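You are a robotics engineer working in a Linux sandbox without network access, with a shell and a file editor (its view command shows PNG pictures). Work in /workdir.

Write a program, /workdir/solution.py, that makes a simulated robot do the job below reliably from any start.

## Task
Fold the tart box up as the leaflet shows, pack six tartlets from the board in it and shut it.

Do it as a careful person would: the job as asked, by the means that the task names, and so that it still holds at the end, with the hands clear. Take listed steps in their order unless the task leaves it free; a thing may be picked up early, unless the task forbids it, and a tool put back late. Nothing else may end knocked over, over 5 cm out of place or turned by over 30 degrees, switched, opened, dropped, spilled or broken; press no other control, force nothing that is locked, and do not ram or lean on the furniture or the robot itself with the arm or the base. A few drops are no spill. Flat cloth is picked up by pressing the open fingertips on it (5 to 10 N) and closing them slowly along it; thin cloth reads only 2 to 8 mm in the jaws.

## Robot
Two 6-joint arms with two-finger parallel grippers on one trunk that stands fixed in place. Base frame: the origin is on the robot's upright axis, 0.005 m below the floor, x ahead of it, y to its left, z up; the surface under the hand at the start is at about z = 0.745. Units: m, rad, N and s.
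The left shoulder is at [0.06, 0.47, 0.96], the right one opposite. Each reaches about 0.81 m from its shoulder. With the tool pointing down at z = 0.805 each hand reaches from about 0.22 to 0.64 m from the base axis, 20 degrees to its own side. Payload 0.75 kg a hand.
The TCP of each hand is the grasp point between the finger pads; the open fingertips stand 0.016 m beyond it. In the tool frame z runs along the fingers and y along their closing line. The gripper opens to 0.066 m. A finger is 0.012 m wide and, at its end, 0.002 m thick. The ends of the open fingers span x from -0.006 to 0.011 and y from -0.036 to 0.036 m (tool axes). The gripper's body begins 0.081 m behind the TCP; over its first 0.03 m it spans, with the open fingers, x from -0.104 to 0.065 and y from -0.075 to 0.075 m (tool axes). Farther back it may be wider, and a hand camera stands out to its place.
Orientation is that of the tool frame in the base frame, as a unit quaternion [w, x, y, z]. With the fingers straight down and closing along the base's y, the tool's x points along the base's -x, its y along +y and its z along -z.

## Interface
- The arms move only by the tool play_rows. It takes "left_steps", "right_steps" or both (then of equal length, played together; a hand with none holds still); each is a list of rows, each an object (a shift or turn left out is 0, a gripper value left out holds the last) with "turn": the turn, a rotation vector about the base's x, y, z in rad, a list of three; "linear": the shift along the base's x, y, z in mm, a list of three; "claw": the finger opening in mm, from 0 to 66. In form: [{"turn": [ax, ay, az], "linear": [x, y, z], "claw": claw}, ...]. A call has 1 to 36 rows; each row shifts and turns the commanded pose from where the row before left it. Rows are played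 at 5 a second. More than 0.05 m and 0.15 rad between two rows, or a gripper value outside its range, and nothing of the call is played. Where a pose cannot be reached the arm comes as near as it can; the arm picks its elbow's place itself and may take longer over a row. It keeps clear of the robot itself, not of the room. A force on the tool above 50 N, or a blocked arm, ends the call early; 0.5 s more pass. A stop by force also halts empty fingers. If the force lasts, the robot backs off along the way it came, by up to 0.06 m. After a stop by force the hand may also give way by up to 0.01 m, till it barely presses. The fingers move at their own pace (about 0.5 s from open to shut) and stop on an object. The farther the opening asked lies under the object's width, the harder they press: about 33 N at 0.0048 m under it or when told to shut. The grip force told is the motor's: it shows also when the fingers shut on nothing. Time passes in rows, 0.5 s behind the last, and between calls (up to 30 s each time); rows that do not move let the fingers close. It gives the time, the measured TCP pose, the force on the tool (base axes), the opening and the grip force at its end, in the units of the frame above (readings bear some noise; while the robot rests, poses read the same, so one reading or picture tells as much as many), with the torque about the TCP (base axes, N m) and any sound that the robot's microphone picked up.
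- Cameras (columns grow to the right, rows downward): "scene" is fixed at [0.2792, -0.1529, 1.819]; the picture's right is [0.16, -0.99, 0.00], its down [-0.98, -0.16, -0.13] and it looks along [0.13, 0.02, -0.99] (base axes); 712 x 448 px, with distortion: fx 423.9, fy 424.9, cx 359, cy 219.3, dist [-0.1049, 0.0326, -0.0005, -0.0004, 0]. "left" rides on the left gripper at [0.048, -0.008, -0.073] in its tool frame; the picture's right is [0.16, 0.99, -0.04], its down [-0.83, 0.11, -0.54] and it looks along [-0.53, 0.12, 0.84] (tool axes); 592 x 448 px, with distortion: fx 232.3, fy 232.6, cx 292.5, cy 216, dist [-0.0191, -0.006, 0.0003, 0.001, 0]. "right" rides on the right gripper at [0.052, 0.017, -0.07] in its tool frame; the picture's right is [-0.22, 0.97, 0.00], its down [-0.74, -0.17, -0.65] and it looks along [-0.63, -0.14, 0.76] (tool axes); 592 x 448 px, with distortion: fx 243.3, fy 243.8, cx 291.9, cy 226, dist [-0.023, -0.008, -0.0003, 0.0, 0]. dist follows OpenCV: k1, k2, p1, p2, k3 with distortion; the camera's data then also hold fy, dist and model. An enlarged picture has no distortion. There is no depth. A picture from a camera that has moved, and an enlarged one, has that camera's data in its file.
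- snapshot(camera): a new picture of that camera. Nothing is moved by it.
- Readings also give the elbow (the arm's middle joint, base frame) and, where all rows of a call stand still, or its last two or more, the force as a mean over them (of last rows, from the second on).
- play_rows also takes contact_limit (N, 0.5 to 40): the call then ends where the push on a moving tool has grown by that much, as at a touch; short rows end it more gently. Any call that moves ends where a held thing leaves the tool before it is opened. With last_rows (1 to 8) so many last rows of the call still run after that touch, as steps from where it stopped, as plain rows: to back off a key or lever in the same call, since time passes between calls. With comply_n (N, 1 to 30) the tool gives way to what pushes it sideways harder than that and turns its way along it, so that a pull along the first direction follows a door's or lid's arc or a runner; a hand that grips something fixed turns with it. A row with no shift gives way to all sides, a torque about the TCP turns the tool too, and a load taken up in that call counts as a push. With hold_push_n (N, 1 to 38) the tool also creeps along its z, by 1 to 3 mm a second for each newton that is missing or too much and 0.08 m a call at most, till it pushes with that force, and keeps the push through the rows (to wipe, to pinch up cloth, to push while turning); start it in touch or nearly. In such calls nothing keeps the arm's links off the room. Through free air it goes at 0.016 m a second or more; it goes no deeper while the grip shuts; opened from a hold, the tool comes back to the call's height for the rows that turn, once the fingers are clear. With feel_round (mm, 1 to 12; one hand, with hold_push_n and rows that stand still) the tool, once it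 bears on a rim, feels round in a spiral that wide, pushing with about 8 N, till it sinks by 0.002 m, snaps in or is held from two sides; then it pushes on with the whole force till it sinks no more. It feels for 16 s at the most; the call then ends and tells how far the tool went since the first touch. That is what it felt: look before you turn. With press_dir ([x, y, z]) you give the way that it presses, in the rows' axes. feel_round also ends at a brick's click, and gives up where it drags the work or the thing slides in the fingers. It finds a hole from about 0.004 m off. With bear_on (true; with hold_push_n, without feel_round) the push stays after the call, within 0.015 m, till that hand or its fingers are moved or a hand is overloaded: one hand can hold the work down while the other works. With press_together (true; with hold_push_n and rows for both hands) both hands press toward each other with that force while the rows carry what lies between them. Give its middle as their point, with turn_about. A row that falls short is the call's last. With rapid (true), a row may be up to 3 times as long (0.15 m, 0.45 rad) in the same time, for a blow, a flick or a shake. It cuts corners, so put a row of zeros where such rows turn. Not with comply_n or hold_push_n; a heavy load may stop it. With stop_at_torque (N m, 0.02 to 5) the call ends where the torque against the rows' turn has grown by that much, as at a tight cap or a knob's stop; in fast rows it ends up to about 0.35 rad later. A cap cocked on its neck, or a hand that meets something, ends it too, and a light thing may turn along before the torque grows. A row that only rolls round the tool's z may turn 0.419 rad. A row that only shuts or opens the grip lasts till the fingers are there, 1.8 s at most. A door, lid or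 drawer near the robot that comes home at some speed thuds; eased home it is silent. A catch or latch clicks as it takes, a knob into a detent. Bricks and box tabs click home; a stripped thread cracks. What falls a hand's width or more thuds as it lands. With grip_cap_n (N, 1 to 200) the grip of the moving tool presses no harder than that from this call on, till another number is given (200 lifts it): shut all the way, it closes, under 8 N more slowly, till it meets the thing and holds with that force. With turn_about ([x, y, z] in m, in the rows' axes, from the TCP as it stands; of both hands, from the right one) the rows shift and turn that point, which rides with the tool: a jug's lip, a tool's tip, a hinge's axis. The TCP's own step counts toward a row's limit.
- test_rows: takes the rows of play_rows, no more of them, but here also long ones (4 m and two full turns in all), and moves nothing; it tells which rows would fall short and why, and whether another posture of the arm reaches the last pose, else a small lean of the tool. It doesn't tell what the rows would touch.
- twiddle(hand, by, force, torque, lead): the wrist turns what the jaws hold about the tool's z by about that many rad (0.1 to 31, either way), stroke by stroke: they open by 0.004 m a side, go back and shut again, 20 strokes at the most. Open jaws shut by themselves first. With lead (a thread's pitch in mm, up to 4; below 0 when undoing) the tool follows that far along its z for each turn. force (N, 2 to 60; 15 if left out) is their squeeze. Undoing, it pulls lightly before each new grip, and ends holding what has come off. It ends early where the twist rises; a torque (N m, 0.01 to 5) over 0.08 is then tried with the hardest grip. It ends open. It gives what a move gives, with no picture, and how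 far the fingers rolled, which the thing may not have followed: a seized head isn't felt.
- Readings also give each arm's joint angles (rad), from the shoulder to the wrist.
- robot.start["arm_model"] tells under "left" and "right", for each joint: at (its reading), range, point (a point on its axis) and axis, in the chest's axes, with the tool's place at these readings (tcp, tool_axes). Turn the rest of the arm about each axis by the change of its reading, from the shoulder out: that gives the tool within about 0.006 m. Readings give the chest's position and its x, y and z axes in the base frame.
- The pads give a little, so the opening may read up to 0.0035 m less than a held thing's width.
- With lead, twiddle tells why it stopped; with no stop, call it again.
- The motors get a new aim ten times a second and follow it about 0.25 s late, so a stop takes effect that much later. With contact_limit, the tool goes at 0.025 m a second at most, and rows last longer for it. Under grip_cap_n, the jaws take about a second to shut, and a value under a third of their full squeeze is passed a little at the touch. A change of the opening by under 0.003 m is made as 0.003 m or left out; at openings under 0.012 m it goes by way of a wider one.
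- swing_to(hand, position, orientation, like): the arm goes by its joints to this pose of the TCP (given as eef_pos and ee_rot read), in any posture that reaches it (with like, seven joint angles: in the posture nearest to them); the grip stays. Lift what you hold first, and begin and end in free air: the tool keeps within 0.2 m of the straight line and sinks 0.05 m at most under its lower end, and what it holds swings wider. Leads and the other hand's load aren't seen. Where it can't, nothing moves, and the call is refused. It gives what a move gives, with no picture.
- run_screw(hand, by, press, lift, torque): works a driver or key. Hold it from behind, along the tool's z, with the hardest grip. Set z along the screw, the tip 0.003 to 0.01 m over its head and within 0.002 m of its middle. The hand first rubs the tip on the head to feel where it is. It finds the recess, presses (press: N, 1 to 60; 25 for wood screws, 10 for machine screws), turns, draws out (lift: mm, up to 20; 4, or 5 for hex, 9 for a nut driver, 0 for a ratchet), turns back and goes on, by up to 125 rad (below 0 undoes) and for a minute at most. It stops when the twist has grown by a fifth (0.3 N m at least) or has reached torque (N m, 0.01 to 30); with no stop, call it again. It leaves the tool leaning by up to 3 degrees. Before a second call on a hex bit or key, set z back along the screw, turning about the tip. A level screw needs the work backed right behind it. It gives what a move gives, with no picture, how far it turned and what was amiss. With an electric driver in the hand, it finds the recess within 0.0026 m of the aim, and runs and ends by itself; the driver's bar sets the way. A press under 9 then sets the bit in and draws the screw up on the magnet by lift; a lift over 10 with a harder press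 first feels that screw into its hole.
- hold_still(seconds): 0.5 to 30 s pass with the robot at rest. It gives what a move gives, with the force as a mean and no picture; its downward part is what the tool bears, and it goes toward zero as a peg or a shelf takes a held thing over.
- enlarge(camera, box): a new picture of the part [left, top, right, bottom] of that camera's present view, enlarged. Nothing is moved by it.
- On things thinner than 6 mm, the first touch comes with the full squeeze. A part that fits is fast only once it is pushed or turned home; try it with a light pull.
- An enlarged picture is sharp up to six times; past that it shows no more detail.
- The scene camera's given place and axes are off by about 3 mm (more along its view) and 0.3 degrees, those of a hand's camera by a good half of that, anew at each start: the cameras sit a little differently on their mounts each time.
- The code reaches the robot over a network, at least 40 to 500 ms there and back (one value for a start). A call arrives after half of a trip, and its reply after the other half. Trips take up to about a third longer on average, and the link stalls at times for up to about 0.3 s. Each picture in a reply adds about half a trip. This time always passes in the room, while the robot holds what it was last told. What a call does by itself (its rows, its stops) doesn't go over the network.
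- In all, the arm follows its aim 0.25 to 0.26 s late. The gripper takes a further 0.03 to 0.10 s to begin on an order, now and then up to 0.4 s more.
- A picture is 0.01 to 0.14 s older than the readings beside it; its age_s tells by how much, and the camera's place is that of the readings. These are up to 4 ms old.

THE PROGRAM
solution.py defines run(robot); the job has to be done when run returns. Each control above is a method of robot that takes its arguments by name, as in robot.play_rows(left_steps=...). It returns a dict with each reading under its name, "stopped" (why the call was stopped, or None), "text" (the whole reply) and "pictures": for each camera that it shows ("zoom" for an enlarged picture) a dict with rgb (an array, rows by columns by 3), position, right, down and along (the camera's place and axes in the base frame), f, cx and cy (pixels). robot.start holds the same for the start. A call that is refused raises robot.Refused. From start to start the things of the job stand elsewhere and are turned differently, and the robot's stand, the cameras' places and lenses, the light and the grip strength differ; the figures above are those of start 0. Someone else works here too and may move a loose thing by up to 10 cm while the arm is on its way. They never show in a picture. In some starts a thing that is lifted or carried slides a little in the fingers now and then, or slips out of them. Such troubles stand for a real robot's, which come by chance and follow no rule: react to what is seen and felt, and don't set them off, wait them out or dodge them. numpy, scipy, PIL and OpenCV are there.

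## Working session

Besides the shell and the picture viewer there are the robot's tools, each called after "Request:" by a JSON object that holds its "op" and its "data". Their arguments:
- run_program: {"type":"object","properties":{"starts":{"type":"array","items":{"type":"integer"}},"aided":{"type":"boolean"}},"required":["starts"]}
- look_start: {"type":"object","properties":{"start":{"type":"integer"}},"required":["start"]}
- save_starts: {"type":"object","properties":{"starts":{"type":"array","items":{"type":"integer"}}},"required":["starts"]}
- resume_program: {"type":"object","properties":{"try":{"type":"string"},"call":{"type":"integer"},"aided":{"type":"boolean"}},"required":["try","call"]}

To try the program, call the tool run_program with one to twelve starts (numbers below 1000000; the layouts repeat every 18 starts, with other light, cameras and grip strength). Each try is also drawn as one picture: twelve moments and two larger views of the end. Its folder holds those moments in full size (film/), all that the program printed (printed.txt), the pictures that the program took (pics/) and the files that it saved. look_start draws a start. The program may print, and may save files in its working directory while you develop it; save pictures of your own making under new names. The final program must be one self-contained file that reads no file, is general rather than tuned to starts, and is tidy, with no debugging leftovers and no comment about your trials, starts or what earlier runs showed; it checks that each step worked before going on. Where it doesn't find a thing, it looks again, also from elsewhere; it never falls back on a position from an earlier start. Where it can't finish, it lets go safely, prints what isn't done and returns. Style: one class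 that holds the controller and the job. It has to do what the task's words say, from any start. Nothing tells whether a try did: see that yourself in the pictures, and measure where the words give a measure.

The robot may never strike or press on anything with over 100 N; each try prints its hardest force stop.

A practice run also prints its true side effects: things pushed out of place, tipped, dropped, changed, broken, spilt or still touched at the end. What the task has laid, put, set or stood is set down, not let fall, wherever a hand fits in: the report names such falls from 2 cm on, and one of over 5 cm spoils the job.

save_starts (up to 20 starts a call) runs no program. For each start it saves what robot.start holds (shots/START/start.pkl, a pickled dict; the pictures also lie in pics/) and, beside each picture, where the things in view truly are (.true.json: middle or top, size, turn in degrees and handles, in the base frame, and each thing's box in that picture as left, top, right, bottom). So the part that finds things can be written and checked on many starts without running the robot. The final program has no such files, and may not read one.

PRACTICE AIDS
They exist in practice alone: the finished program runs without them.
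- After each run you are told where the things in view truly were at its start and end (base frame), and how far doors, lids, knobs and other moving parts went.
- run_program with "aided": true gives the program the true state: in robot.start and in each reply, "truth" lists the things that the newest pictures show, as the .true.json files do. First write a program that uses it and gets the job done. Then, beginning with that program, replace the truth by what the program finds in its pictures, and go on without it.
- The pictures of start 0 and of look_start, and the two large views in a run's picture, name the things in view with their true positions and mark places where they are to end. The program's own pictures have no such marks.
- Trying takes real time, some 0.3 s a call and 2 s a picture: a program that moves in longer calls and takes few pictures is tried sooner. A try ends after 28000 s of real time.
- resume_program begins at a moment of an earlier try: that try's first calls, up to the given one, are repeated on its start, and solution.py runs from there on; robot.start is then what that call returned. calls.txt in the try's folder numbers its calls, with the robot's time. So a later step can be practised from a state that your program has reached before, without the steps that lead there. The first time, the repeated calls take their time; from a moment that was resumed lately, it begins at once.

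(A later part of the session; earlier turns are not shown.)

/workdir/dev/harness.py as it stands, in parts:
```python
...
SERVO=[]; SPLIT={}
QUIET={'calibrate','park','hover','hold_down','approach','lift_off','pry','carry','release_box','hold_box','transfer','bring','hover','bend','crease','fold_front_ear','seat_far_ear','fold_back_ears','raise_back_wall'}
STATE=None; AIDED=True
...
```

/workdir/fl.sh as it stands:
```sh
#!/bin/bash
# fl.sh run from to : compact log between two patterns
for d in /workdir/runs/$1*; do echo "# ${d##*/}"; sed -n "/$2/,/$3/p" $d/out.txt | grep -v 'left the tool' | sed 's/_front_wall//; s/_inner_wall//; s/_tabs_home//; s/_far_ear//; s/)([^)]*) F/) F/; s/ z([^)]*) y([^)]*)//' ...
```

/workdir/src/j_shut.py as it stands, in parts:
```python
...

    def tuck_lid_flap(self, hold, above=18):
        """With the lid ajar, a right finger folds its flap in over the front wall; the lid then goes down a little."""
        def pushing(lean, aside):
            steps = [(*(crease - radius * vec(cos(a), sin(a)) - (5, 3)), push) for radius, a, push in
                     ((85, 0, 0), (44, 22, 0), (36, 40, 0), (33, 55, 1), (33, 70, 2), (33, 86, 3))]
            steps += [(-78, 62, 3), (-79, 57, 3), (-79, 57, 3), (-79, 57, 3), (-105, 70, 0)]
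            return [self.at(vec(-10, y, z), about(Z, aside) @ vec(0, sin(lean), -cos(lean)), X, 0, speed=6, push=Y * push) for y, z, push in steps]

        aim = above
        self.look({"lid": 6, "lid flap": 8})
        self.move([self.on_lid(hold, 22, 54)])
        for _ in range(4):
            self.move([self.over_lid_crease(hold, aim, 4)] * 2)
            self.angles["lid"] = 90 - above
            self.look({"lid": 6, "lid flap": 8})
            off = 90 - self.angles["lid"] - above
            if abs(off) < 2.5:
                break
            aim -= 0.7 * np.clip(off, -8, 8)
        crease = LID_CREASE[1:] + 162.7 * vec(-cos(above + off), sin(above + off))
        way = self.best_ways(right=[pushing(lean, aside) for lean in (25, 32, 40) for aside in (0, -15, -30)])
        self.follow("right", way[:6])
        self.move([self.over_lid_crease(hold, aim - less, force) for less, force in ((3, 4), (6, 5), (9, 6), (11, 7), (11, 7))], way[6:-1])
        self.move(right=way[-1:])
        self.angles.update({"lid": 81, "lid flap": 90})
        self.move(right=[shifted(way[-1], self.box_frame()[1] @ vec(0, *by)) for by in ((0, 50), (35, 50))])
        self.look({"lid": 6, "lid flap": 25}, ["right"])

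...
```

Request:
{"op": "run_program", "data": {"starts": [0,3,5,6,9,11,14,17], "aided": true}}

```text
start 0: the program ran to its end; ended at 1289 s after 498 calls; force stops 0; side effects: none; picture: runs/097_start0/film.png
truly, at the start (base frame, m): tart box middle [0.489, 0.026, 0.746], turned 1.0 degrees; tartlet middle [0.425, -0.313, 0.768], turned 105.0 degrees; tart box inside top [0.489, 0.028, 0.748], turned 1.0 degrees; tartlet middle [0.349, -0.245, 0.768], turned 62.0 degrees; tartlet middle [0.51, -0.229, 0.768], turned 155.0 degrees; tartlet middle [0.356, -0.321, 0.768], turned 125.0 degrees; tartlet middle [0.518, -0.314, 0.768], turned 135.0 degrees; tartlet middle [0.426, -0.248, 0.768], turned 60.0 degrees; tart box left side middle [0.369, 0.024, 0.746], turned to 0.0 degrees (shut 90.0, open 0.0); tart box left front ear middle [0.372, -0.089, 0.746], turned to -0.0 degrees (shut 90.0, open 0.0); board middle [0.438, -0.294, 0.751], turned 87.0 degrees; tart box left back ear middle [0.366, 0.133, 0.746], turned to 0.0 degrees (shut 90.0, open 0.0); tart box front wall middle [0.491, -0.084, 0.746], turned to -0.0 degrees (shut 90.0, open 0.0); tart box wall top middle [0.492, -0.111, 0.746], turned to -0.0 degrees (shut 90.0, open 0.0); tart box back wall middle [0.486, 0.137, 0.746], turned to -0.0 degrees (shut 90.0, open 0.0); tart box inner wall middle [0.493, -0.137, 0.746], turned to 0.0 degrees (shut 90.0, open 0.0)
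truly, at the end (base frame, m): tart box middle [0.414, 0.013, 0.746], turned -6.0 degrees; tartlet middle [0.409, -0.019, 0.759], turned 119.0 degrees; tart box inside top [0.414, 0.015, 0.748], turned -6.0 degrees; tartlet middle [0.415, 0.046, 0.759], turned 57.0 degrees; tartlet middle [0.466, -0.027, 0.759], turned 115.0 degrees; tartlet middle [0.465, 0.036, 0.759], turned 150.0 degrees; tartlet middle [0.355, -0.012, 0.759], turned 56.0 degrees; tartlet middle [0.363, 0.054, 0.759], turned 56.0 degrees; board middle [0.438, -0.294, 0.751], turned 87.0 degrees
truly, parts that move: tart box left side turns from 90 (shut) to 0 (open) degrees: 0 at the start, 0 to 135.8 on the way, 91 at the end; tart box left front ear turns from 90 (shut) to 0 (open) degrees: -0 at the start, -2.7 to 147.5 on the way, 89.6 at the end; tart box left back ear turns from 90 (shut) to 0 (open) degrees: 0 at the start, -2.7 to 90 on the way, 90 at the end; tart box front wall turns from 90 (shut) to 0 (open) degrees: -0 at the start, -1.8 to 90.6 on the way, 89.4 at the end; tart box wall top turns from 90 (shut) to 0 (open) degrees: -0 at the start, -0.1 to 97.8 on the way, 82.6 at the end; tart box back wall turns from 90 (shut) to 0 (open) degrees: -0 at the start, -1.6 to 90.6 on the way, 79.6 at the end; tart box inner wall turns from 90 (shut) to 0 (open) degrees: 0 at the start, 0 to 109.6 on the way, 96.4 at the end; tart box left lid wing turns from 90 (shut) to 0 (open) degrees: 0 at the start, 0 to 171.7 on the way, 93.6 at the end

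start 3: the program ran to its end; ended at 1033 s after 417 calls; force stops 0; side effects: none; picture: runs/097_start3/film.png
truly, at the start (base frame, m): tart box middle [0.477, 0.078, 0.749], turned -29.0 degrees; tartlet middle [0.32, -0.295, 0.77], turned -119.0 degrees; tart box inside top [0.477, 0.08, 0.751], turned -29.0 degrees; tartlet middle [0.516, -0.2, 0.77], turned 80.0 degrees; tartlet middle [0.324, -0.182, 0.77], turned -155.0 degrees; tartlet middle [0.397, -0.282, 0.77], turned 29.0 degrees; tartlet middle [0.413, -0.222, 0.77], turned -170.0 degrees; tartlet middle [0.501, -0.28, 0.77], turned 15.0 degrees; tart box left front ear middle [0.317, 0.04, 0.749], turned to -0.0 degrees (shut 90.0, open 0.0); tart box wall top middle [0.409, -0.041, 0.749], turned to -0.0 degrees (shut 90.0, open 0.0); tart box front wall middle [0.422, -0.018, 0.749], turned to -0.0 degrees (shut 90.0, open 0.0); tart box inner wall middle [0.396, -0.064, 0.749], turned to 0.0 degrees (shut 90.0, open 0.0); tart box left side middle [0.372, 0.138, 0.749], turned to 0.0 degrees (shut 90.0, open 0.0); board middle [0.411, -0.25, 0.754], turned 87.0 degrees; tart box right front ear middle [0.526, -0.078, 0.749], turned to -0.0 degrees (shut 90.0, open 0.0); tart box right side middle [0.581, 0.019, 0.749], turned to 0.0 degrees (shut 90.0, open 0.0)
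truly, at the end (base frame, m): tart box middle [0.379, -0.041, 0.749], turned -1.0 degrees; tartlet middle [0.381, -0.076, 0.761], turned -120.0 degrees; tart box inside top [0.379, -0.039, 0.751], turned -1.0 degrees; tartlet middle [0.381, -0.008, 0.761], turned 14.0 degrees; tartlet middle [0.433, -0.078, 0.761], turned 78.0 degrees; tartlet middle [0.437, -0.013, 0.761], turned -2.0 degrees; tartlet middle [0.325, -0.072, 0.761], turned -170.0 degrees; tartlet middle [0.328, -0.007, 0.761], turned 145.0 degrees; board middle [0.411, -0.25, 0.754], turned 87.0 degrees
truly, parts that move: tart box left front ear turns from 90 (shut) to 0 (open) degrees: -0 at the start, -1.1 to 148.8 on the way, 89.6 at the end; tart box wall top turns from 90 (shut) to 0 (open) degrees: -0 at the start, -0.1 to 97.5 on the way, 92.8 at the end; tart box front wall turns from 90 (shut) to 0 (open) degrees: -0 at the start, -0.8 to 90 on the way, 89.4 at the end; tart box inner wall turns from 90 (shut) to 0 (open) degrees: 0 at the start, 0 to 109.8 on the way, 86.3 at the end; tart box left side turns from 90 (shut) to 0 (open) degrees: 0 at the start, 0 to 118.7 on the way, 89.5 at the end; tart box right front ear turns from 90 (shut) to 0 (open) degrees: -0 at the start, -1.1 to 148.6 on the way, 89.6 at the end; tart box right side turns from 90 (shut) to 0 (open) degrees: 0 at the start, 0 to 113.7 on the way, 89.5 at the end; tart box left lid wing turns from 90 (shut) to 0 (open) degrees: 0 at the start, 0 to 172 on the way, 92.3 at the end

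start 5: the program ran to its end; ended at 435 s after 130 calls; force stops 0; side effects: tart box front is still touched; tart box inner is still touched; picture: runs/097_start5/film.png
truly, at the start (base frame, m): tart box middle [0.286, 0.109, 0.734], turned -36.0 degrees; tartlet middle [0.385, -0.242, 0.755], turned 152.0 degrees; tart box inside top [0.287, 0.111, 0.736], turned -36.0 degrees; tartlet middle [0.428, -0.147, 0.755], turned -44.0 degrees; tartlet middle [0.32, -0.139, 0.755], turned -173.0 degrees; tartlet middle [0.399, -0.319, 0.755], turned 9.0 degrees; tartlet middle [0.307, -0.242, 0.755], turned 176.0 degrees; tartlet middle [0.319, -0.306, 0.755], turned 71.0 degrees; tart box right side middle [0.383, 0.039, 0.734], turned to 0.0 degrees (shut 90.0, open 0.0); tart box right front ear middle [0.316, -0.052, 0.734], turned to -0.0 degrees (shut 90.0, open 0.0); tart box front wall middle [0.221, 0.02, 0.734], turned to -0.0 degrees (shut 90.0, open 0.0); tart box right back ear middle [0.447, 0.127, 0.734], turned to 0.0 degrees (shut 90.0, open 0.0); tart box wall top middle [0.205, -0.001, 0.734], turned to -0.0 degrees (shut 90.0, open 0.0); tart box inner wall middle [0.189, -0.023, 0.734], turned to 0.0 degrees (shut 90.0, open 0.0); tart box back wall middle [0.351, 0.198, 0.734], turned to -0.0 degrees (shut 90.0, open 0.0); board middle [0.358, -0.232, 0.739], turned -8.0 degrees
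truly, at the end (base frame, m): tart box middle [0.386, 0.249, 0.734], turned -1.0 degrees; tartlet middle [0.385, -0.242, 0.755], turned 152.0 degrees; tart box inside top [0.386, 0.251, 0.736], turned -1.0 degrees; tartlet middle [0.428, -0.147, 0.755], turned -44.0 degrees; tartlet middle [0.32, -0.139, 0.755], turned -173.0 degrees; tartlet middle [0.399, -0.319, 0.755], turned 9.0 degrees; tartlet middle [0.307, -0.242, 0.755], turned 176.0 degrees; tartlet middle [0.319, -0.306, 0.755], turned 71.0 degrees; tart box right front ear middle [0.453, 0.165, 0.758], turned to 89.6 degrees (shut 90.0, open 0.0); tart box inner wall middle [0.385, 0.169, 0.759], turned to 100.0 degrees (shut 90.0, open 0.0); tart box front wall middle [0.385, 0.162, 0.758], turned to 89.6 degrees (shut 90.0, open 0.0); tart box wall top middle [0.385, 0.166, 0.782], turned to 80.4 degrees (shut 90.0, open 0.0); tart box left front ear middle [0.317, 0.167, 0.758], turned to 89.6 degrees (shut 90.0, open 0.0); tart box right side middle [0.483, 0.248, 0.758], turned to 88.7 degrees (shut 90.0, open 0.0); tart box left side middle [0.289, 0.251, 0.758], turned to 88.7 degrees (shut 90.0, open 0.0); tart box right back ear middle [0.485, 0.357, 0.758], turned to -1.1 degrees (shut 90.0, open 0.0)
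truly, parts that move: tart box right side turns from 90 (shut) to 0 (open) degrees: 0 at the start, 0 to 111.2 on the way, 88.7 at the end; tart box right front ear turns from 90 (shut) to 0 (open) degrees: -0 at the start, -1.1 to 148.5 on the way, 89.6 at the end; tart box front wall turns from 90 (shut) to 0 (open) degrees: -0 at the start, -0.3 to 90.5 on the way, 89.6 at the end; tart box right back ear turns from 90 (shut) to 0 (open) degrees: 0 at the start, -1.1 to 0 on the way, -1.1 at the end; tart box wall top turns from 90 (shut) to 0 (open) degrees: -0 at the start, -0.2 to 97.4 on the way, 80.4 at the end; tart box inner wall turns from 90 (shut) to 0 (open) degrees: 0 at the start, 0 to 109.1 on the way, 100 at the end; tart box back wall turns from 90 (shut) to 0 (open) degrees: -0 at the start, -0.1 to 0.2 on the way, -0 at the end; tart box left lid wing turns from 90 (shut) to 0 (open) degrees: 0 at the start, 0 to 0.1 on the way, 0.1 at the end

start 6: the program ran to its end; ended at 1117 s after 422 calls; force stops 0; side effects: tartlet is still touched; picture: runs/097_start6/film.png
truly, at the start (base frame, m): tart box middle [0.462, 0.301, 0.735], turned -6.0 degrees; tartlet middle [0.402, -0.023, 0.757], turned 88.0 degrees; tart box inside top [0.462, 0.302, 0.737], turned -6.0 degrees; tartlet middle [0.363, -0.078, 0.757], turned 148.0 degrees; tartlet middle [0.385, -0.172, 0.757], turned -105.0 degrees; tartlet middle [0.499, -0.056, 0.757], turned 116.0 degrees; tartlet middle [0.438, -0.12, 0.757], turned 15.0 degrees; tartlet middle [0.33, -0.142, 0.757], turned 54.0 degrees; tart box left front ear middle [0.332, 0.201, 0.735], turned to -0.0 degrees (shut 90.0, open 0.0); tart box front wall middle [0.451, 0.191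, 0.735], turned to -0.0 degrees (shut 90.0, open 0.0); tart box wall top middle [0.449, 0.164, 0.735], turned to -0.0 degrees (shut 90.0, open 0.0); tart box inner wall middle [0.446, 0.138, 0.735], turned to 0.0 degrees (shut 90.0, open 0.0); tart box left side middle [0.342, 0.312, 0.735], turned to 0.0 degrees (shut 90.0, open 0.0); board middle [0.396, -0.104, 0.74], turned 142.0 degrees; tart box right front ear middle [0.57, 0.177, 0.735], turned to -0.0 degrees (shut 90.0, open 0.0); tart box right side middle [0.582, 0.289, 0.735], turned to 0.0 degrees (shut 90.0, open 0.0)
truly, at the end (base frame, m): tart box middle [0.36, 0.13, 0.735], turned 5.0 degrees; tartlet middle [0.36, 0.101, 0.748], turned -5.0 degrees; tart box inside top [0.359, 0.132, 0.737], turned 5.0 degrees; tartlet middle [0.35, 0.163, 0.748], turned 57.0 degrees; tartlet middle [0.419, 0.108, 0.748], turned 159.0 degrees; tartlet middle [0.413, 0.166, 0.748], turned 108.0 degrees; tartlet middle [0.31, 0.102, 0.755], turned 16.0 degrees; tartlet middle [0.385, -0.172, 0.757], turned -105.0 degrees; tart box left side middle [0.263, 0.122, 0.759], turned to 89.9 degrees (shut 90.0, open 0.0); tart box left front ear middle [0.299, 0.042, 0.759], turned to 89.6 degrees (shut 90.0, open 0.0); tart box inner wall middle [0.366, 0.051, 0.759], turned to 85.2 degrees (shut 90.0, open 0.0); tart box wall top middle [0.366, 0.047, 0.782], turned to 93.9 degrees (shut 90.0, open 0.0); tart box front wall middle [0.367, 0.044, 0.759], turned to 89.4 degrees (shut 90.0, open 0.0); tart box left back ear middle [0.283, 0.208, 0.759], turned to 89.7 degrees (shut 90.0, open 0.0); tart box right front ear middle [0.434, 0.053, 0.759], turned to 89.6 degrees (shut 90.0, open 0.0); tart box back wall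 middle [0.351, 0.238, 0.746], turned to 26.2 degrees (shut 90.0, open 0.0)
truly, parts that move: tart box left front ear turns from 90 (shut) to 0 (open) degrees: -0 at the start, -5.2 to 148.4 on the way, 89.6 at the end; tart box front wall turns from 90 (shut) to 0 (open) degrees: -0 at the start, -2.3 to 90.5 on the way, 89.4 at the end; tart box wall top turns from 90 (shut) to 0 (open) degrees: -0 at the start, -0.1 to 97.9 on the way, 93.9 at the end; tart box inner wall turns from 90 (shut) to 0 (open) degrees: 0 at the start, 0 to 109.7 on the way, 85.2 at the end; tart box left side turns from 90 (shut) to 0 (open) degrees: 0 at the start, 0 to 114.1 on the way, 89.9 at the end; tart box right front ear turns from 90 (shut) to 0 (open) degrees: -0 at the start, -1 to 148.2 on the way, 89.6 at the end; tart box right side turns from 90 (shut) to 0 (open) degrees: 0 at the start, 0 to 114.9 on the way, 89.6 at the end; tart box left lid wing turns from 90 (shut) to 0 (open) degrees: 0 at the start, 0 to 172 on the way, 93.9 at the end

start 9: the program ran to its end; ended at 1632 s after 618 calls; force stops 0; side effects: none; picture: runs/097_start9/film.png
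truly, at the start (base frame, m): tart box middle [0.326, 0.29, 0.748], turned 47.0 degrees; tartlet middle [0.468, -0.172, 0.77], turned -65.0 degrees; tart box inside top [0.325, 0.291, 0.75], turned 47.0 degrees; tartlet middle [0.392, -0.136, 0.77], turned -102.0 degrees; tartlet middle [0.35, 0.015, 0.77], turned 51.0 degrees; tartlet middle [0.444, 0.023, 0.77], turned 145.0 degrees; tartlet middle [0.36, -0.053, 0.77], turned -118.0 degrees; tartlet middle [0.455, -0.051, 0.77], turned -67.0 degrees; tart box front wall middle [0.407, 0.214, 0.748], turned to -0.0 degrees (shut 90.0, open 0.0); tart box wall top middle [0.427, 0.196, 0.748], turned to -0.0 degrees (shut 90.0, open 0.0); tart box inner wall middle [0.446, 0.178, 0.748], turned to 0.0 degrees (shut 90.0, open 0.0); tart box left front ear middle [0.327, 0.125, 0.748], turned to -0.0 degrees (shut 90.0, open 0.0); board middle [0.42, -0.068, 0.753], turned -177.0 degrees; tart box left side middle [0.245, 0.201, 0.748], turned to 0.0 degrees (shut 90.0, open 0.0); tart box right front ear middle [0.491, 0.301, 0.748], turned to -0.0 degrees (shut 90.0, open 0.0); tart box right side middle [0.408, 0.378, 0.748], turned to 0.0 degrees (shut 90.0, open 0.0)
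truly, at the end (base frame, m): tart box middle [0.379, 0.157, 0.748], turned 2.0 degrees; tartlet middle [0.377, 0.126, 0.761], turned 5.0 degrees; tart box inside top [0.379, 0.158, 0.75], turned 2.0 degrees; tartlet middle [0.379, 0.19, 0.761], turned 81.0 degrees; tartlet middle [0.435, 0.127, 0.761], turned -104.0 degrees; tartlet middle [0.43, 0.193, 0.761], turned -37.0 degrees; tartlet middle [0.468, -0.172, 0.77], turned -65.0 degrees; tartlet middle [0.392, -0.136, 0.77], turned -102.0 degrees; tart box lid flap middle [0.368, 0.437, 0.859], turned to 49.0 degrees (shut 90.0, open 0.0); tart box left lid wing middle [0.281, 0.35, 0.823], turned to 94.0 degrees (shut 90.0, open 0.0); tart box lid middle [0.371, 0.359, 0.805], turned to -1.2 degrees (shut 90.0, open 0.0); tart box right lid wing middle [0.462, 0.357, 0.823], turned to 94.4 degrees (shut 90.0, open 0.0)
truly, parts that move: tart box front wall turns from 90 (shut) to 0 (open) degrees: -0 at the start, -3.6 to 90.5 on the way, 89.4 at the end; tart box wall top turns from 90 (shut) to 0 (open) degrees: -0 at the start, -0.6 to 97.9 on the way, 90.9 at the end; tart box inner wall turns from 90 (shut) to 0 (open) degrees: 0 at the start, -0.2 to 109.5 on the way, 88.3 at the end; tart box left front ear turns from 90 (shut) to 0 (open) degrees: -0 at the start, -1.1 to 148.4 on the way, 89.6 at the end; tart box left side turns from 90 (shut) to 0 (open) degrees: 0 at the start, 0 to 114.4 on the way, 90.3 at the end; tart box right front ear turns from 90 (shut) to 0 (open) degrees: -0 at the start, -1 to 149.2 on the way, 89.6 at the end; tart box right side turns from 90 (shut) to 0 (open) degrees: 0 at the start, 0 to 112 on the way, 90.3 at the end; tart box right lid wing turns from 90 (shut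) to 0 (open) degrees: 0 at the start, 0 to 172 on the way, 94.4 at the end

start 11: the program ran to its end; ended at 466 s after 157 calls; force stops 0; side effects: tartlet broken; tart box front is still touched; tart box inner is still touched; picture: runs/097_start11/film.png
truly, at the start (base frame, m): tart box middle [0.281, 0.369, 0.748], turned 6.0 degrees; tartlet middle [0.422, 0.06, 0.77], turned 175.0 degrees; tart box inside top [0.281, 0.371, 0.75], turned 6.0 degrees; tartlet middle [0.357, 0.06, 0.77], turned -124.0 degrees; tartlet middle [0.434, -0.024, 0.77], turned -164.0 degrees; tartlet middle [0.526, -0.032, 0.77], turned 154.0 degrees; tartlet middle [0.492, 0.055, 0.77], turned -32.0 degrees; tartlet middle [0.365, -0.023, 0.77], turned -73.0 degrees; box leaflet middle [0.6, 0.385, 0.88], turned -87.0 degrees; board middle [0.432, 0.008, 0.753], turned -88.0 degrees; tart box right side middle [0.4, 0.381, 0.748], turned to 0.0 degrees (shut 90.0, open 0.0); tart box right back ear middle [0.389, 0.491, 0.748], turned to 0.0 degrees (shut 90.0, open 0.0); tart box right front ear middle [0.411, 0.27, 0.748], turned to -0.0 degrees (shut 90.0, open 0.0); tart box back wall middle [0.27, 0.479, 0.748], turned to -0.0 degrees (shut 90.0, open 0.0); tart box right lid wing middle [0.368, 0.598, 0.748], turned to 0.0 degrees (shut 90.0, open 0.0); tart box front wall middle [0.292, 0.26, 0.748], turned to -0.0 degrees (shut 90.0, open 0.0)
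truly, at the end (base frame, m): tart box middle [0.388, 0.31, 0.748], turned 8.0 degrees; tartlet middle [0.422, 0.06, 0.77], turned 176.0 degrees; tart box inside top [0.387, 0.312, 0.75], turned 8.0 degrees; tartlet middle [0.351, 0.1, 0.764], turned -124.0 degrees; tartlet middle [0.434, -0.025, 0.77], turned -164.0 degrees; tartlet middle [0.526, -0.033, 0.77], turned 155.0 degrees; tartlet middle [0.492, 0.055, 0.77], turned -32.0 degrees; tartlet middle [0.365, -0.024, 0.77], turned -73.0 degrees; tart box right front ear middle [0.466, 0.237, 0.773], turned to 89.6 degrees (shut 90.0, open 0.0); tart box inner wall middle [0.399, 0.23, 0.774], turned to 108.9 degrees (shut 90.0, open 0.0); tart box front wall middle [0.4, 0.224, 0.772], turned to 90.0 degrees (shut 90.0, open 0.0); tart box wall top middle [0.399, 0.227, 0.797], turned to 71.2 degrees (shut 90.0, open 0.0); tart box left front ear middle [0.332, 0.218, 0.773], turned to 89.6 degrees (shut 90.0, open 0.0); tart box right side middle [0.484, 0.323, 0.772], turned to 88.4 degrees (shut 90.0, open 0.0); tart box left side middle [0.291, 0.297, 0.772], turned to 88.4 degrees (shut 90.0, open 0.0); tart box right back ear middle [0.47, 0.432, 0.772], turned to -2.2 degrees (shut 90.0, open 0.0)
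truly, parts that move: tart box right side turns from 90 (shut) to 0 (open) degrees: 0 at the start, 0 to 111.9 on the way, 88.4 at the end; tart box right back ear turns from 90 (shut) to 0 (open) degrees: 0 at the start, -2.3 to 0 on the way, -2.2 at the end; tart box right front ear turns from 90 (shut) to 0 (open) degrees: -0 at the start, -1.9 to 142.7 on the way, 89.6 at the end; tart box back wall turns from 90 (shut) to 0 (open) degrees: -0 at the start, -0 to 0.5 on the way, 0 at the end; tart box right lid wing turns from 90 (shut) to 0 (open) degrees: 0 at the start, 0 to 0.1 on the way, 0.1 at the end; tart box front wall turns from 90 (shut) to 0 (open) degrees: -0 at the start, -2.1 to 91.6 on the way, 90 at the end; tart box lid flap turns from 90 (shut) to 0 (open) degrees: 0 at the start, 0 to 0 on the way, 0 at the end; tart box lid turns from 90 (shut) to 0 (open) degrees: 0 at the start, 0 to 0.1 on the way, 0.1 at the end

start 14: the program ran to its end; ended at 455 s after 157 calls; force stops 0; side effects: tart box front is still touched; tart box inner is still touched; picture: runs/097_start14/film.png
truly, at the start (base frame, m): tart box middle [0.361, 0.138, 0.742], turned -7.0 degrees; tartlet middle [0.385, -0.16, 0.763], turned 100.0 degrees; tart box inside top [0.361, 0.14, 0.744], turned -7.0 degrees; tartlet middle [0.303, -0.124, 0.763], turned -60.0 degrees; tartlet middle [0.342, -0.322, 0.763], turned -108.0 degrees; tartlet middle [0.36, -0.236, 0.763], turned 51.0 degrees; tartlet middle [0.271, -0.272, 0.763], turned 116.0 degrees; tartlet middle [0.297, -0.195, 0.763], turned 99.0 degrees; tart box wall top middle [0.344, 0.002, 0.742], turned to -0.0 degrees (shut 90.0, open 0.0); tart box front wall middle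 [0.347, 0.028, 0.742], turned to -0.0 degrees (shut 90.0, open 0.0); tart box inner wall middle [0.34, -0.024, 0.742], turned to 0.0 degrees (shut 90.0, open 0.0); tart box right front ear middle [0.466, 0.011, 0.742], turned to -0.0 degrees (shut 90.0, open 0.0); tart box left front ear middle [0.228, 0.042, 0.742], turned to -0.0 degrees (shut 90.0, open 0.0); tart box right side middle [0.48, 0.122, 0.742], turned to 0.0 degrees (shut 90.0, open 0.0); tart box left side middle [0.242, 0.153, 0.742], turned to 0.0 degrees (shut 90.0, open 0.0); board middle [0.323, -0.219, 0.747], turned 170.0 degrees
truly, at the end (base frame, m): tart box middle [0.384, 0.24, 0.742], turned -2.0 degrees; tartlet middle [0.385, -0.16, 0.763], turned 100.0 degrees; tart box inside top [0.384, 0.242, 0.744], turned -2.0 degrees; tartlet middle [0.303, -0.124, 0.763], turned -60.0 degrees; tartlet middle [0.342, -0.322, 0.763], turned -108.0 degrees; tartlet middle [0.36, -0.236, 0.763], turned 51.0 degrees; tartlet middle [0.271, -0.272, 0.763], turned 116.0 degrees; tartlet middle [0.297, -0.195, 0.763], turned 99.0 degrees; tart box right front ear middle [0.449, 0.154, 0.766], turned to 89.6 degrees (shut 90.0, open 0.0); tart box inner wall middle [0.381, 0.16, 0.768], turned to 110.2 degrees (shut 90.0, open 0.0); tart box front wall middle [0.381, 0.153, 0.766], turned to 90.0 degrees (shut 90.0, open 0.0); tart box wall top middle [0.381, 0.157, 0.79], turned to 69.9 degrees (shut 90.0, open 0.0); tart box right side middle [0.481, 0.236, 0.766], turned to 88.3 degrees (shut 90.0, open 0.0); tart box left front ear middle [0.313, 0.159, 0.766], turned to 89.6 degrees (shut 90.0, open 0.0); tart box left side middle [0.287, 0.244, 0.766], turned to 88.3 degrees (shut 90.0, open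 0.0); tart box right back ear middle [0.488, 0.346, 0.766], turned to -4.1 degrees (shut 90.0, open 0.0)
truly, parts that move: tart box wall top turns from 90 (shut) to 0 (open) degrees: -0 at the start, -0.2 to 96.7 on the way, 69.9 at the end; tart box front wall turns from 90 (shut) to 0 (open) degrees: -0 at the start, -1.1 to 90 on the way, 90 at the end; tart box inner wall turns from 90 (shut) to 0 (open) degrees: 0 at the start, 0 to 110.3 on the way, 110.2 at the end; tart box right front ear turns from 90 (shut) to 0 (open) degrees: -0 at the start, -3.8 to 148.8 on the way, 89.6 at the end; tart box left front ear turns from 90 (shut) to 0 (open) degrees: -0 at the start, -7.8 to 148.8 on the way, 89.6 at the end; tart box right side turns from 90 (shut) to 0 (open) degrees: 0 at the start, 0 to 112.7 on the way, 88.3 at the end; tart box left side turns from 90 (shut) to 0 (open) degrees: 0 at the start, 0 to 112.2 on the way, 88.3 at the end; tart box lid flap turns from 90 (shut) to 0 (open) degrees: 0 at the start, 0 to 0 on the way, 0 at the end

start 17: the program ran to its end; ended at 495 s after 151 calls; force stops 0; side effects: tart box front is still touched; tart box inner is still touched; picture: runs/097_start17/film.png
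truly, at the start (base frame, m): tart box middle [0.432, 0.257, 0.732], turned 14.0 degrees; tartlet middle [0.551, 0.006, 0.753], turned -65.0 degrees; tart box inside top [0.431, 0.258, 0.734], turned 14.0 degrees; tartlet middle [0.366, -0.059, 0.753], turned -174.0 degrees; tartlet middle [0.399, -0.138, 0.753], turned -171.0 degrees; tartlet middle [0.558, -0.094, 0.753], turned 148.0 degrees; tartlet middle [0.477, -0.106, 0.753], turned -106.0 degrees; tartlet middle [0.448, -0.043, 0.753], turned 5.0 degrees; tart box left front ear middle [0.343, 0.118, 0.732], turned to -0.0 degrees (shut 90.0, open 0.0); tart box left side middle [0.315, 0.227, 0.732], turned to 0.0 degrees (shut 90.0, open 0.0); tart box front wall middle [0.459, 0.15, 0.732], turned to -0.0 degrees (shut 90.0, open 0.0); tart box wall top middle [0.466, 0.124, 0.732], turned to -0.0 degrees (shut 90.0, open 0.0); tart box inner wall middle [0.472, 0.098, 0.732], turned to 0.0 degrees (shut 90.0, open 0.0); tart box left back ear middle [0.289, 0.333, 0.732], turned to 0.0 degrees (shut 90.0, open 0.0); tart box back wall middle [0.405, 0.363, 0.732], turned to -0.0 degrees (shut 90.0, open 0.0); board middle [0.474, -0.059, 0.737], turned -71.0 degrees
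truly, at the end (base frame, m): tart box middle [0.394, 0.247, 0.732], turned 1.0 degrees; tartlet middle [0.551, 0.006, 0.753], turned -65.0 degrees; tart box inside top [0.394, 0.249, 0.734], turned 1.0 degrees; tartlet middle [0.366, -0.059, 0.753], turned -174.0 degrees; tartlet middle [0.399, -0.138, 0.753], turned -171.0 degrees; tartlet middle [0.558, -0.094, 0.753], turned 148.0 degrees; tartlet middle [0.477, -0.106, 0.753], turned -106.0 degrees; tartlet middle [0.448, -0.043, 0.753], turned 5.0 degrees; tart box right front ear middle [0.464, 0.165, 0.757], turned to 89.6 degrees (shut 90.0, open 0.0); tart box inner wall middle [0.396, 0.167, 0.758], turned to 109.3 degrees (shut 90.0, open 0.0); tart box front wall middle [0.396, 0.16, 0.756], turned to 89.9 degrees (shut 90.0, open 0.0); tart box wall top middle [0.396, 0.163, 0.78], turned to 70.8 degrees (shut 90.0, open 0.0); tart box left front ear middle [0.328, 0.162, 0.757], turned to 89.6 degrees (shut 90.0, open 0.0); tart box right side middle [0.491, 0.248, 0.756], turned to 88.3 degrees (shut 90.0, open 0.0); tart box left side middle [0.297, 0.245, 0.756], turned to 88.4 degrees (shut 90.0, open 0.0); tart box right back ear middle [0.49, 0.358, 0.756], turned to -1.0 degrees (shut 90.0, open 0.0)
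truly, parts that move: tart box left front ear turns from 90 (shut) to 0 (open) degrees: -0 at the start, -1.5 to 149.6 on the way, 89.6 at the end; tart box left side turns from 90 (shut) to 0 (open) degrees: 0 at the start, 0 to 112.8 on the way, 88.4 at the end; tart box front wall turns from 90 (shut) to 0 (open) degrees: -0 at the start, -1.3 to 90.2 on the way, 89.9 at the end; tart box wall top turns from 90 (shut) to 0 (open) degrees: -0 at the start, -0.1 to 97.7 on the way, 70.8 at the end; tart box inner wall turns from 90 (shut) to 0 (open) degrees: 0 at the start, 0 to 109.7 on the way, 109.3 at the end; tart box left back ear turns from 90 (shut) to 0 (open) degrees: 0 at the start, -1.8 to 0 on the way, -1.7 at the end; tart box back wall turns from 90 (shut) to 0 (open) degrees: -0 at the start, -0.1 to 0.1 on the way, 0 at the end; tart box lid flap turns from 90 (shut) to 0 (open) degrees: 0 at the start, 0 to 0 on the way, 0 at the end
```

```bash
cd /workdir
for s in 0 3 5 6 9 11 14 17; do echo "-- $s: $(grep mark runs/097_start$s/out.txt | awk '{printf "%s %s, ",$3,$4}')"; grep -E "press_tabs|click|TROUBLE|out of reach|REFUS" runs/097_start$s/out.txt | sed 's/_tabs_home//; s/)([^)]*) F/) F/; s/approached as far.*(row/(/' | cut -c1-170 | head -12; done
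```

```text
-- 0: cal 37, sides 98, ears 118, front 149, be 166, flat 262, back 282, packed 467, shut 498, end 498, 
139 press: L(58.7 -79.2 17.4) F(-0 1 20) g8.3/26 wt=71 iw=109
140 press: R(-76.5 -72.9 51.7) F(0 -1 2) g40.0/0 
141 press: R(-75.8 -73.5 51.1) F(0 0 -3) g39.8/0 
142 press: R(-67.5 -75.4 57.7) F(1 3 -4) g40.0/0 box=(2 -0 0) wt=72
143 press: R(-70.7 -73.7 61.4) F(-1 -2 -3) g40.0/0 iw=108
  !! ['heard: click, click']
144 press: R(-71.1 -71.3 49.4) F(-2 -10 17) g39.4/0 box=(2 1 0) ls=89 wt=80 iw=100 rs=89
145 press: L(57.5 -66.5 13.2) F(-1 2 1) g35.5/0 wt=81 iw=98
146 press: L(55.6 -66.0 68.2) F(1 -1 -4) g35.5/0 wt=82 iw=97
147 press: R(-68.7 -74.8 76.6) F(-0 0 -4) g40.0/0 box=(3 -1 0) fw=89
-- 3: cal 31, sides 81, ears 101, front 137, be 152, flat 223, back 241, packed 388, shut 417, end 417, 
126 press: L(55.8 -80.1 15.9) F(-2 2 21) g8.0/31 
127 press: R(-68.9 -72.1 63.3) F(1 1 3) g39.9/0 
128 press: R(-66.8 -73.1 62.1) F(-1 -3 1) g39.9/0 
129 press: R(-67.2 -74.4 48.4) F(-2 -2 11) g39.5/0 
130 press: R(-67.1 -73.9 48.0) F(-2 -6 19) g39.2/0 wt=71
131 press: R(-67.0 -73.9 48.0) F(5 10 26) g38.5/0 iw=109
132 press: R(-67.0 -74.2 47.7) F(1 2 32) g38.5/0 wt=72 iw=108
  !! ['heard: click, click']
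133 press: L(54.1 -64.4 11.9) F(-5 6 1) g36.4/0 wt=91 fw=89 iw=88 ls=89 rs=89
134 press: L(54.5 -65.0 68.3) F(1 0 -4) g36.4/0 wt=93 iw=86 ls=90 rs=90
135 press: R(-69.1 -74.8 74.2) F(-1 -0 -3) g39.9/0 box=(2 -3 -1)
-- 5: cal 37, sides 89, ears 107, end 130, 
  !! ['heard: click, click']
130 press: L(55.9 -79.4 13.4) F(-4 4 21) g8.4/18 rs=89 wt=80 iw=100 ls=89
TROUBLE the right arm can't follow that way ['run', 'exp', 'fold_front', 'press', 'settle', 'move', 'move1', 'move', 'path']
-- 6: cal 37, sides 84, ears 116, front 159, be 179, flat 264, back 287, end 422, 
146 press: L(56.8 -77.8 14.7) F(-2 3 20) g8.1/31 wt=71 iw=109
147 press: R(-74.5 -73.7 49.9) F(-2 -7 4) g39.7/0 box=(2 -0 1)
148 press: R(-73.5 -72.3 49.7) F(4 11 -2) g39.7/0 
149 press: R(-73.2 -74.6 50.5) F(2 12 -4) g39.7/0 
150 press: R(-68.2 -76.4 51.2) F(1 8 -3) g39.7/0 
151 press: R(-66.3 -71.3 49.7) F(-2 -10 17) g38.9/0 wt=73 iw=107
152 press: R(-65.9 -71.4 49.5) F(1 -2 22) g38.6/0 wt=75 iw=105 ls=89 rs=89
153 press: R(-65.5 -71.3 49.1) F(-3 -15 31) g38.3/0 wt=79 iw=101
  !! ['heard: click, click']
154 press: R(-65.0 -71.1 49.0) F(-2 -8 40) g37.7/0 wt=83 iw=98
155 press: L(55.9 -66.1 12.6) F(-5 4 2) g35.4/0 wt=92 iw=88
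156 press: L(56.4 -66.1 71.5) F(2 -2 -4) g35.4/0 wt=94 iw=85 ls=90 rs=90
-- 9: cal 37, sides 94, ears 119, front 182, be 201, flat 285, back 306, end 618, 
169 press: L(56.6 -80.2 14.7) F(-3 4 20) g8.4/24 iw=109
170 press: R(-77.5 -68.4 48.2) F(-4 -6 4) g39.6/0 
171 press: R(-76.9 -68.7 48.6) F(0 2 -1) g39.6/0 
172 press: R(-72.2 -72.5 50.6) F(8 13 -4) g39.6/0 
173 press: R(-65.6 -77.2 56.9) F(-3 -2 -2) g39.6/0 
174 press: R(-66.8 -71.4 50.2) F(-0 -2 15) g39.2/0 wt=72 iw=108
175 press: R(-66.8 -71.0 49.9) F(7 7 21) g38.6/0 wt=74 iw=107
176 press: R(-66.8 -71.8 49.6) F(11 11 21) g38.2/0 wt=76 iw=105 ls=89 rs=89
177 press: R(-67.1 -72.4 49.8) F(16 13 22) g37.8/0 box=(1 -3 -0)tilt1 wt=78 iw=103
  !! ['heard: click, click']
178 press: L(55.0 -65.4 12.1) F(-5 6 1) g36.4/0 fw=89 wt=89 iw=90
179 press: L(54.3 -65.4 69.3) F(0 -0 -4) g36.4/0 box=(-1 -3 -0)tilt1 wt=91 iw=88
-- 11: cal 38, sides 98, ears 126, end 157, 
157 press: L(57.8 -79.4 13.8) F(-4 3 19) g8.1/30 box=0 wt=71 iw=109
TROUBLE the right arm can't follow that way ['run', 'exp', 'fold_front', 'press', 'settle', 'move', 'move1', 'move', 'path']
-- 14: cal 38, sides 95, ears 114, end 157, 
157 press: L(56.1 -79.1 15.3) F(0 1 22) g8.2/29 
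TROUBLE the right arm can't follow that way ['run', 'exp', 'fold_front', 'press', 'settle', 'move', 'move1', 'move', 'path']
-- 17: cal 37, sides 85, ears 112, end 151, 
151 press: L(58.7 -80.6 17.0) F(0 1 23) g8.3/28 wt=71 iw=109
TROUBLE the right arm can't follow that way ['run', 'exp', 'fold_front', 'press', 'settle', 'move', 'move1', 'move', 'path']
```

```bash
cd /workdir && for s in 0 3; do ./fl.sh 097_start$s 'mark packed' 'mark end' 140 | sed 's/_lid_flap//'; done; for s in 0 3 6 9; do echo "-- $s"; sed -n '/mark back/,/mark packed/p' runs/097_start$s/out.txt | grep -v "look" | sed "s/array//g; s/; the commanded.*//; s/  !! \['stopped in row \([0-9]*\).*left the tool/lost\1/; s/transfer /\nT /; s/  */ /g" | cut -c1-140 | tr '\n' '~' | sed 's/~~/\n/g; s/~/; /g' | head -24 | cut -c1-330; echo; done
```

```text
# 097_start0
== mark packed 467 t=1216
470 look (-0 -3 -2)  184/152 box=(0 2 0) ls=91
475 lower_lid: L(1.0 16.0 133.7) F(-5 6 2) g65.7/0 box=0 bw=90 l=40 lf=60
477 lower_lid: L(-1.6 1.1 90.1) F(-5 7 2) g65.9/0 box=(-1 -2 0) l=64 rbe=90
478 look (-1 -2 0) l~65 lf~61 176/30 box=0
479 tuck: L(-0.8 34.2 73.2) F(4 -6 -0) g65.9/1 box=(2 29 0) l=74
480 tuck: L(7.0 87.1 52.9) F(2 -2 10) g65.0/0 box=(8 17 0) l=84
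481 look (8 17 -0) l~84 lf~53 160/17 box=0
482 tuck: L(0.9 80.0 53.3) F(3 -5 7) g64.6/0 box=(2 7 0) lbe=89 bw=87 l=86 rbe=89
483 look (2 7 -0) l~87 lf~52 159/22 box=0
484 tuck: L(1.6 80.3 53.4) F(4 -4 8) g64.6/0 box=(3 8 0)
485 look (3 8 0) l~87 lf~52 158/24 box=0
486 tuck: L(-0.5 79.3 53.6) F(3 -5 8) g64.4/0 box=(1 6 0)
487 look (1 7 -0) l~87 lf~53 162/17 box=0
490 tuck: R(-2.6 -87.7 26.6) F(-5 -12 6) g0.0/26 box=(7 12 0) fw=91 wt=83 bw=91 iw=96 l=81 lf=68 rbe=91
491 tuck: L(6.8 82.6 56.1) F(-4 5 12) g65.0/0 R(-9.4 -77.9 56.3) F(1 -2 1) g0.0/26 box=(5 12 -3) fw=89 bw=90 l=71 lf=85 rbe=90
492 tuck: R(-9.5 -104.8 69.9) F(4 6 -3) g0.0/24 box=(4 12 -3) l=84 lf=58
493 tuck: R(-10.0 -69.4 118.5) F(-4 -5 0) g0.0/25 lbe=90
495 look (5 12 -2) l~85 lf~54 248/29 box=0
496 shut_lid: L(2.5 108.5 91.7) F(-0 -1 -4) g61.0/0 box=(5 24 1) bw=80 l=61 lf=47
498 look (5 12 0) l~92 41/88 box=(0 11 -0)
== mark shut 498 t=1288
== mark end 498 t=1288
# 097_start3
== mark packed 388 t=974
391 look (-2 -1 -0)  171/124 box=(2 1 -1)
396 lower_lid: L(-0.4 18.1 133.7) F(-5 7 1) g65.8/0 l=40 lf=67 bw=91
398 lower_lid: L(-2.8 2.8 89.9) F(-6 6 2) g65.8/1 l=65 bw=90 rbe=90
399 look (1 1 -0) l~66 lf~66 145/36 box=0
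400 tuck: L(-4.2 34.9 70.6) F(5 -8 0) g66.0/1 llw=92 lbe=89 l=76 bw=85 rlw=93 rbe=89
401 tuck: L(-3.1 92.8 33.2) F(5 -5 1) g63.3/0 box=(-1 2 -0) l=77 lf=66 bw=87
402 look (-2 2 0) l~74 lf~67 170/15 box=0
403 tuck: L(-1.8 92.6 33.5) F(5 -7 -2) g63.3/1 l=76 bw=85
404 look (-0 0 -0) l~72 lf~66 174/19 
405 tuck: L(-1.9 92.8 33.0) F(5 -6 -2) g63.3/1 l=74
406 look (0 -0 0) l~71 lf~65 176/20 
409 tuck: R(-10.0 -76.0 57.8) F(-4 -6 1) g0.0/24 l=73 lf=92
410 tuck: L(-0.7 91.0 40.5) F(-5 9 14) g63.3/0 R(-9.3 -81.5 52.5) F(2 -1 -2) g0.0/24 box=(3 -1 -1) lbe=90 l=69 lf=95 bw=90
411 tuck: R(-9.5 -108.7 67.2) F(5 3 -5) g0.0/24 l=74 lf=39 bw=89 rbe=90
412 tuck: R(-10.7 -69.7 118.1) F(-4 -5 0) g0.0/24 box=(2 -1 -1) lbe=89 l=84 lf=6 bw=86 rbe=89
414 look (1 -0 1) l~84 lf~2 134/103 box=0
415 shut_lid: L(0.8 110.5 88.5) F(1 -0 -4) g60.2/0 box=(1 4 -1) l=73 lf=10 bw=85
417 look (-1 -0 -2) l~78 64/173 box=(2 4 1)
== mark shut 417 t=1033
== mark end 417 t=1033
-- 0
== mark back 282 t=901
T right 19 [ 358. -319. 12.] 0 0 0; holds [44. 54.] 47.3 1.2
T right 21 [ 351. -244. 12.] 0 0 0; holds [46. 55.] 45.4 4.4
T right 20 [ 520. -312. 12.] 0 0 0; offset []
T right 21 [ 493. -299. 12.] 0 15 0; holds [45. 54.] 45.9 4.0
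T right 40 [ 512. -227. 12.] -1 0 -9; holds [44. 49.] 48.4 1.8; lost3
T right 21 [ 427. -311. 12.] -1 45 0; holds [43. 53.] 46.3 4.0
T right 26 [ 428. -246. 12.] -1 0 0; holds [47. 53.] 48.4 1.1; tarts [[3, -30], [1, 34], [-52, 37], [-53, -28], [59, -33], [52, 30]] 6; == mark packed 467 t=1216; 

-- 3
== mark back 241 t=740
T right 19 [ 325. -295. 12.] 0 0 0; lost8; lost6; holds [32. 40.] 44.1 0.5; holds [32. 40.] 44.1 0.9
T right 18 [ 505. -281. 12.] 0 0 0; lost8;  !! ['stopped (right hand): the held thing left the tool; lost1; holds [33. 40.] 44.1 1.4
T right 21 [ 521. -200. 12.] 0 0 0; lost7; holds [31. 42.] 43.4 1.0
T right 29 [ 401. -283. 12.] -1 30 -9; lost8; holds [31. 37.] 43.7 0.2
T right 20 [ 418. -222. 12.] -1 0 0; lost6; holds [17. 18.] 43.4 0.0
T right 20 [ 417. -221. 12.] -1 0 0; lost8; lost4; holds [30. 42.] 43.7 0.5; holds [32. 41.] 43.7 0.1
T right 30 [ 329. -182. 12.] -1 60 0; lost6; holds [34. 42.] 44.1 0.6; tarts [[3, 35], [3, -32], [-53, -29], [-51, 34], [57, 31], [55, -34]] 6; == mark packed 388 t=974; 

-- 6
== mark back 287 t=867
T left 40 [409. -22. 12.] 187 90 -9; holds [18. 50.] 44.7 1.7
T left 62 [370. -77. 12.] 187 90 -18; holds [ 9. 49.] 45.8 1.2
T left 103 [506. -54. 12.] 187 -45 36; lost8; holds [42. 51.] 44.1 2.7
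T left 94 [ 338. -142. 12.] 185 -60 36; lost8; holds [40. 50.] 44.4 2.0
T right 67 [ 446. -119. 12.] 5 0 -18; holds [36. 49.] 44.7 2.0;  !! ['right hand out of reach, approached as far as the arm can: row 2 (row 2: joint 2 at its end (1 is at the shoulder); short by 0.009 m a; TROUBLE an arm fell short ['run', 'exp', 'pack', 'transfer', 'move', 'move1', 'move']; == mark end 422 t=1116; 

-- 9
== mark back 306 t=938
T left 27 [350. 12. 12.] 182 45 0; holds [21. 37.] 48.0 1.2
T left 37 [444. 21. 12.] 2 75 0; lost3; holds [35. 41.] 44.4 0.1; holds [5. 5.] 44.4 0.0
T left 37 [447. 24. 12.] 2 75 0; holds [34. 43.] 45.2 3.1
T left 37 [360. -56. 12.] 182 -15 9; lost8; holds [20. 37.] 43.8 5.9
T left 63 [456. -53. 12.] 182 -30 27; holds [33. 36.] 47.6 1.7
T left 78 [ 392. -138. 12.] 2 -60 -36; offset []
T left 78 [ 392. -138. 12.] 2 -60 -36; offset []
T left 78 [ 392. -138. 12.] 2 -60 -36; offset []
T left 78 [ 392. -138. 12.] 2 -60 -36; offset []
T left 78 [ 392. -138. 12.] 2 -60 -36; offset []
T left 78 [ 392. -138. 12.] 2 -60 -36; offset []
T left 78 [ 392. -138. 12.] 2 -60 -36; offset []
T left 78 [ 392. -138. 12.] 2 -60 -36; offset []
T left 78 [ 392. -138. 12.] 2 -60 -36; offset []
T left 78 [ 392. -138. 12.] 2 -60 -36; offset []
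T left 78 [ 392. -138. 12.] 2 -60 -36; offset []
T left 78 [ 392. -138. 12.] 2 -60 -36; offset []
T left 78 [ 392. -138. 12.] 2 -60 -36; offset []
T left 78 [ 392. -138. 12.] 2 -60 -36; offset []
T left 78 [ 392. -138. 12.] 2 -60 -36; offset []
T left 78 [ 392. -138. 12.] 2 -60 -36; offset []
T left 78 [ 392. -138. 12.] 2 -60 -36; offset []
T left 78 [ 392. -138. 12.] 2 -60 -36; offset []
```

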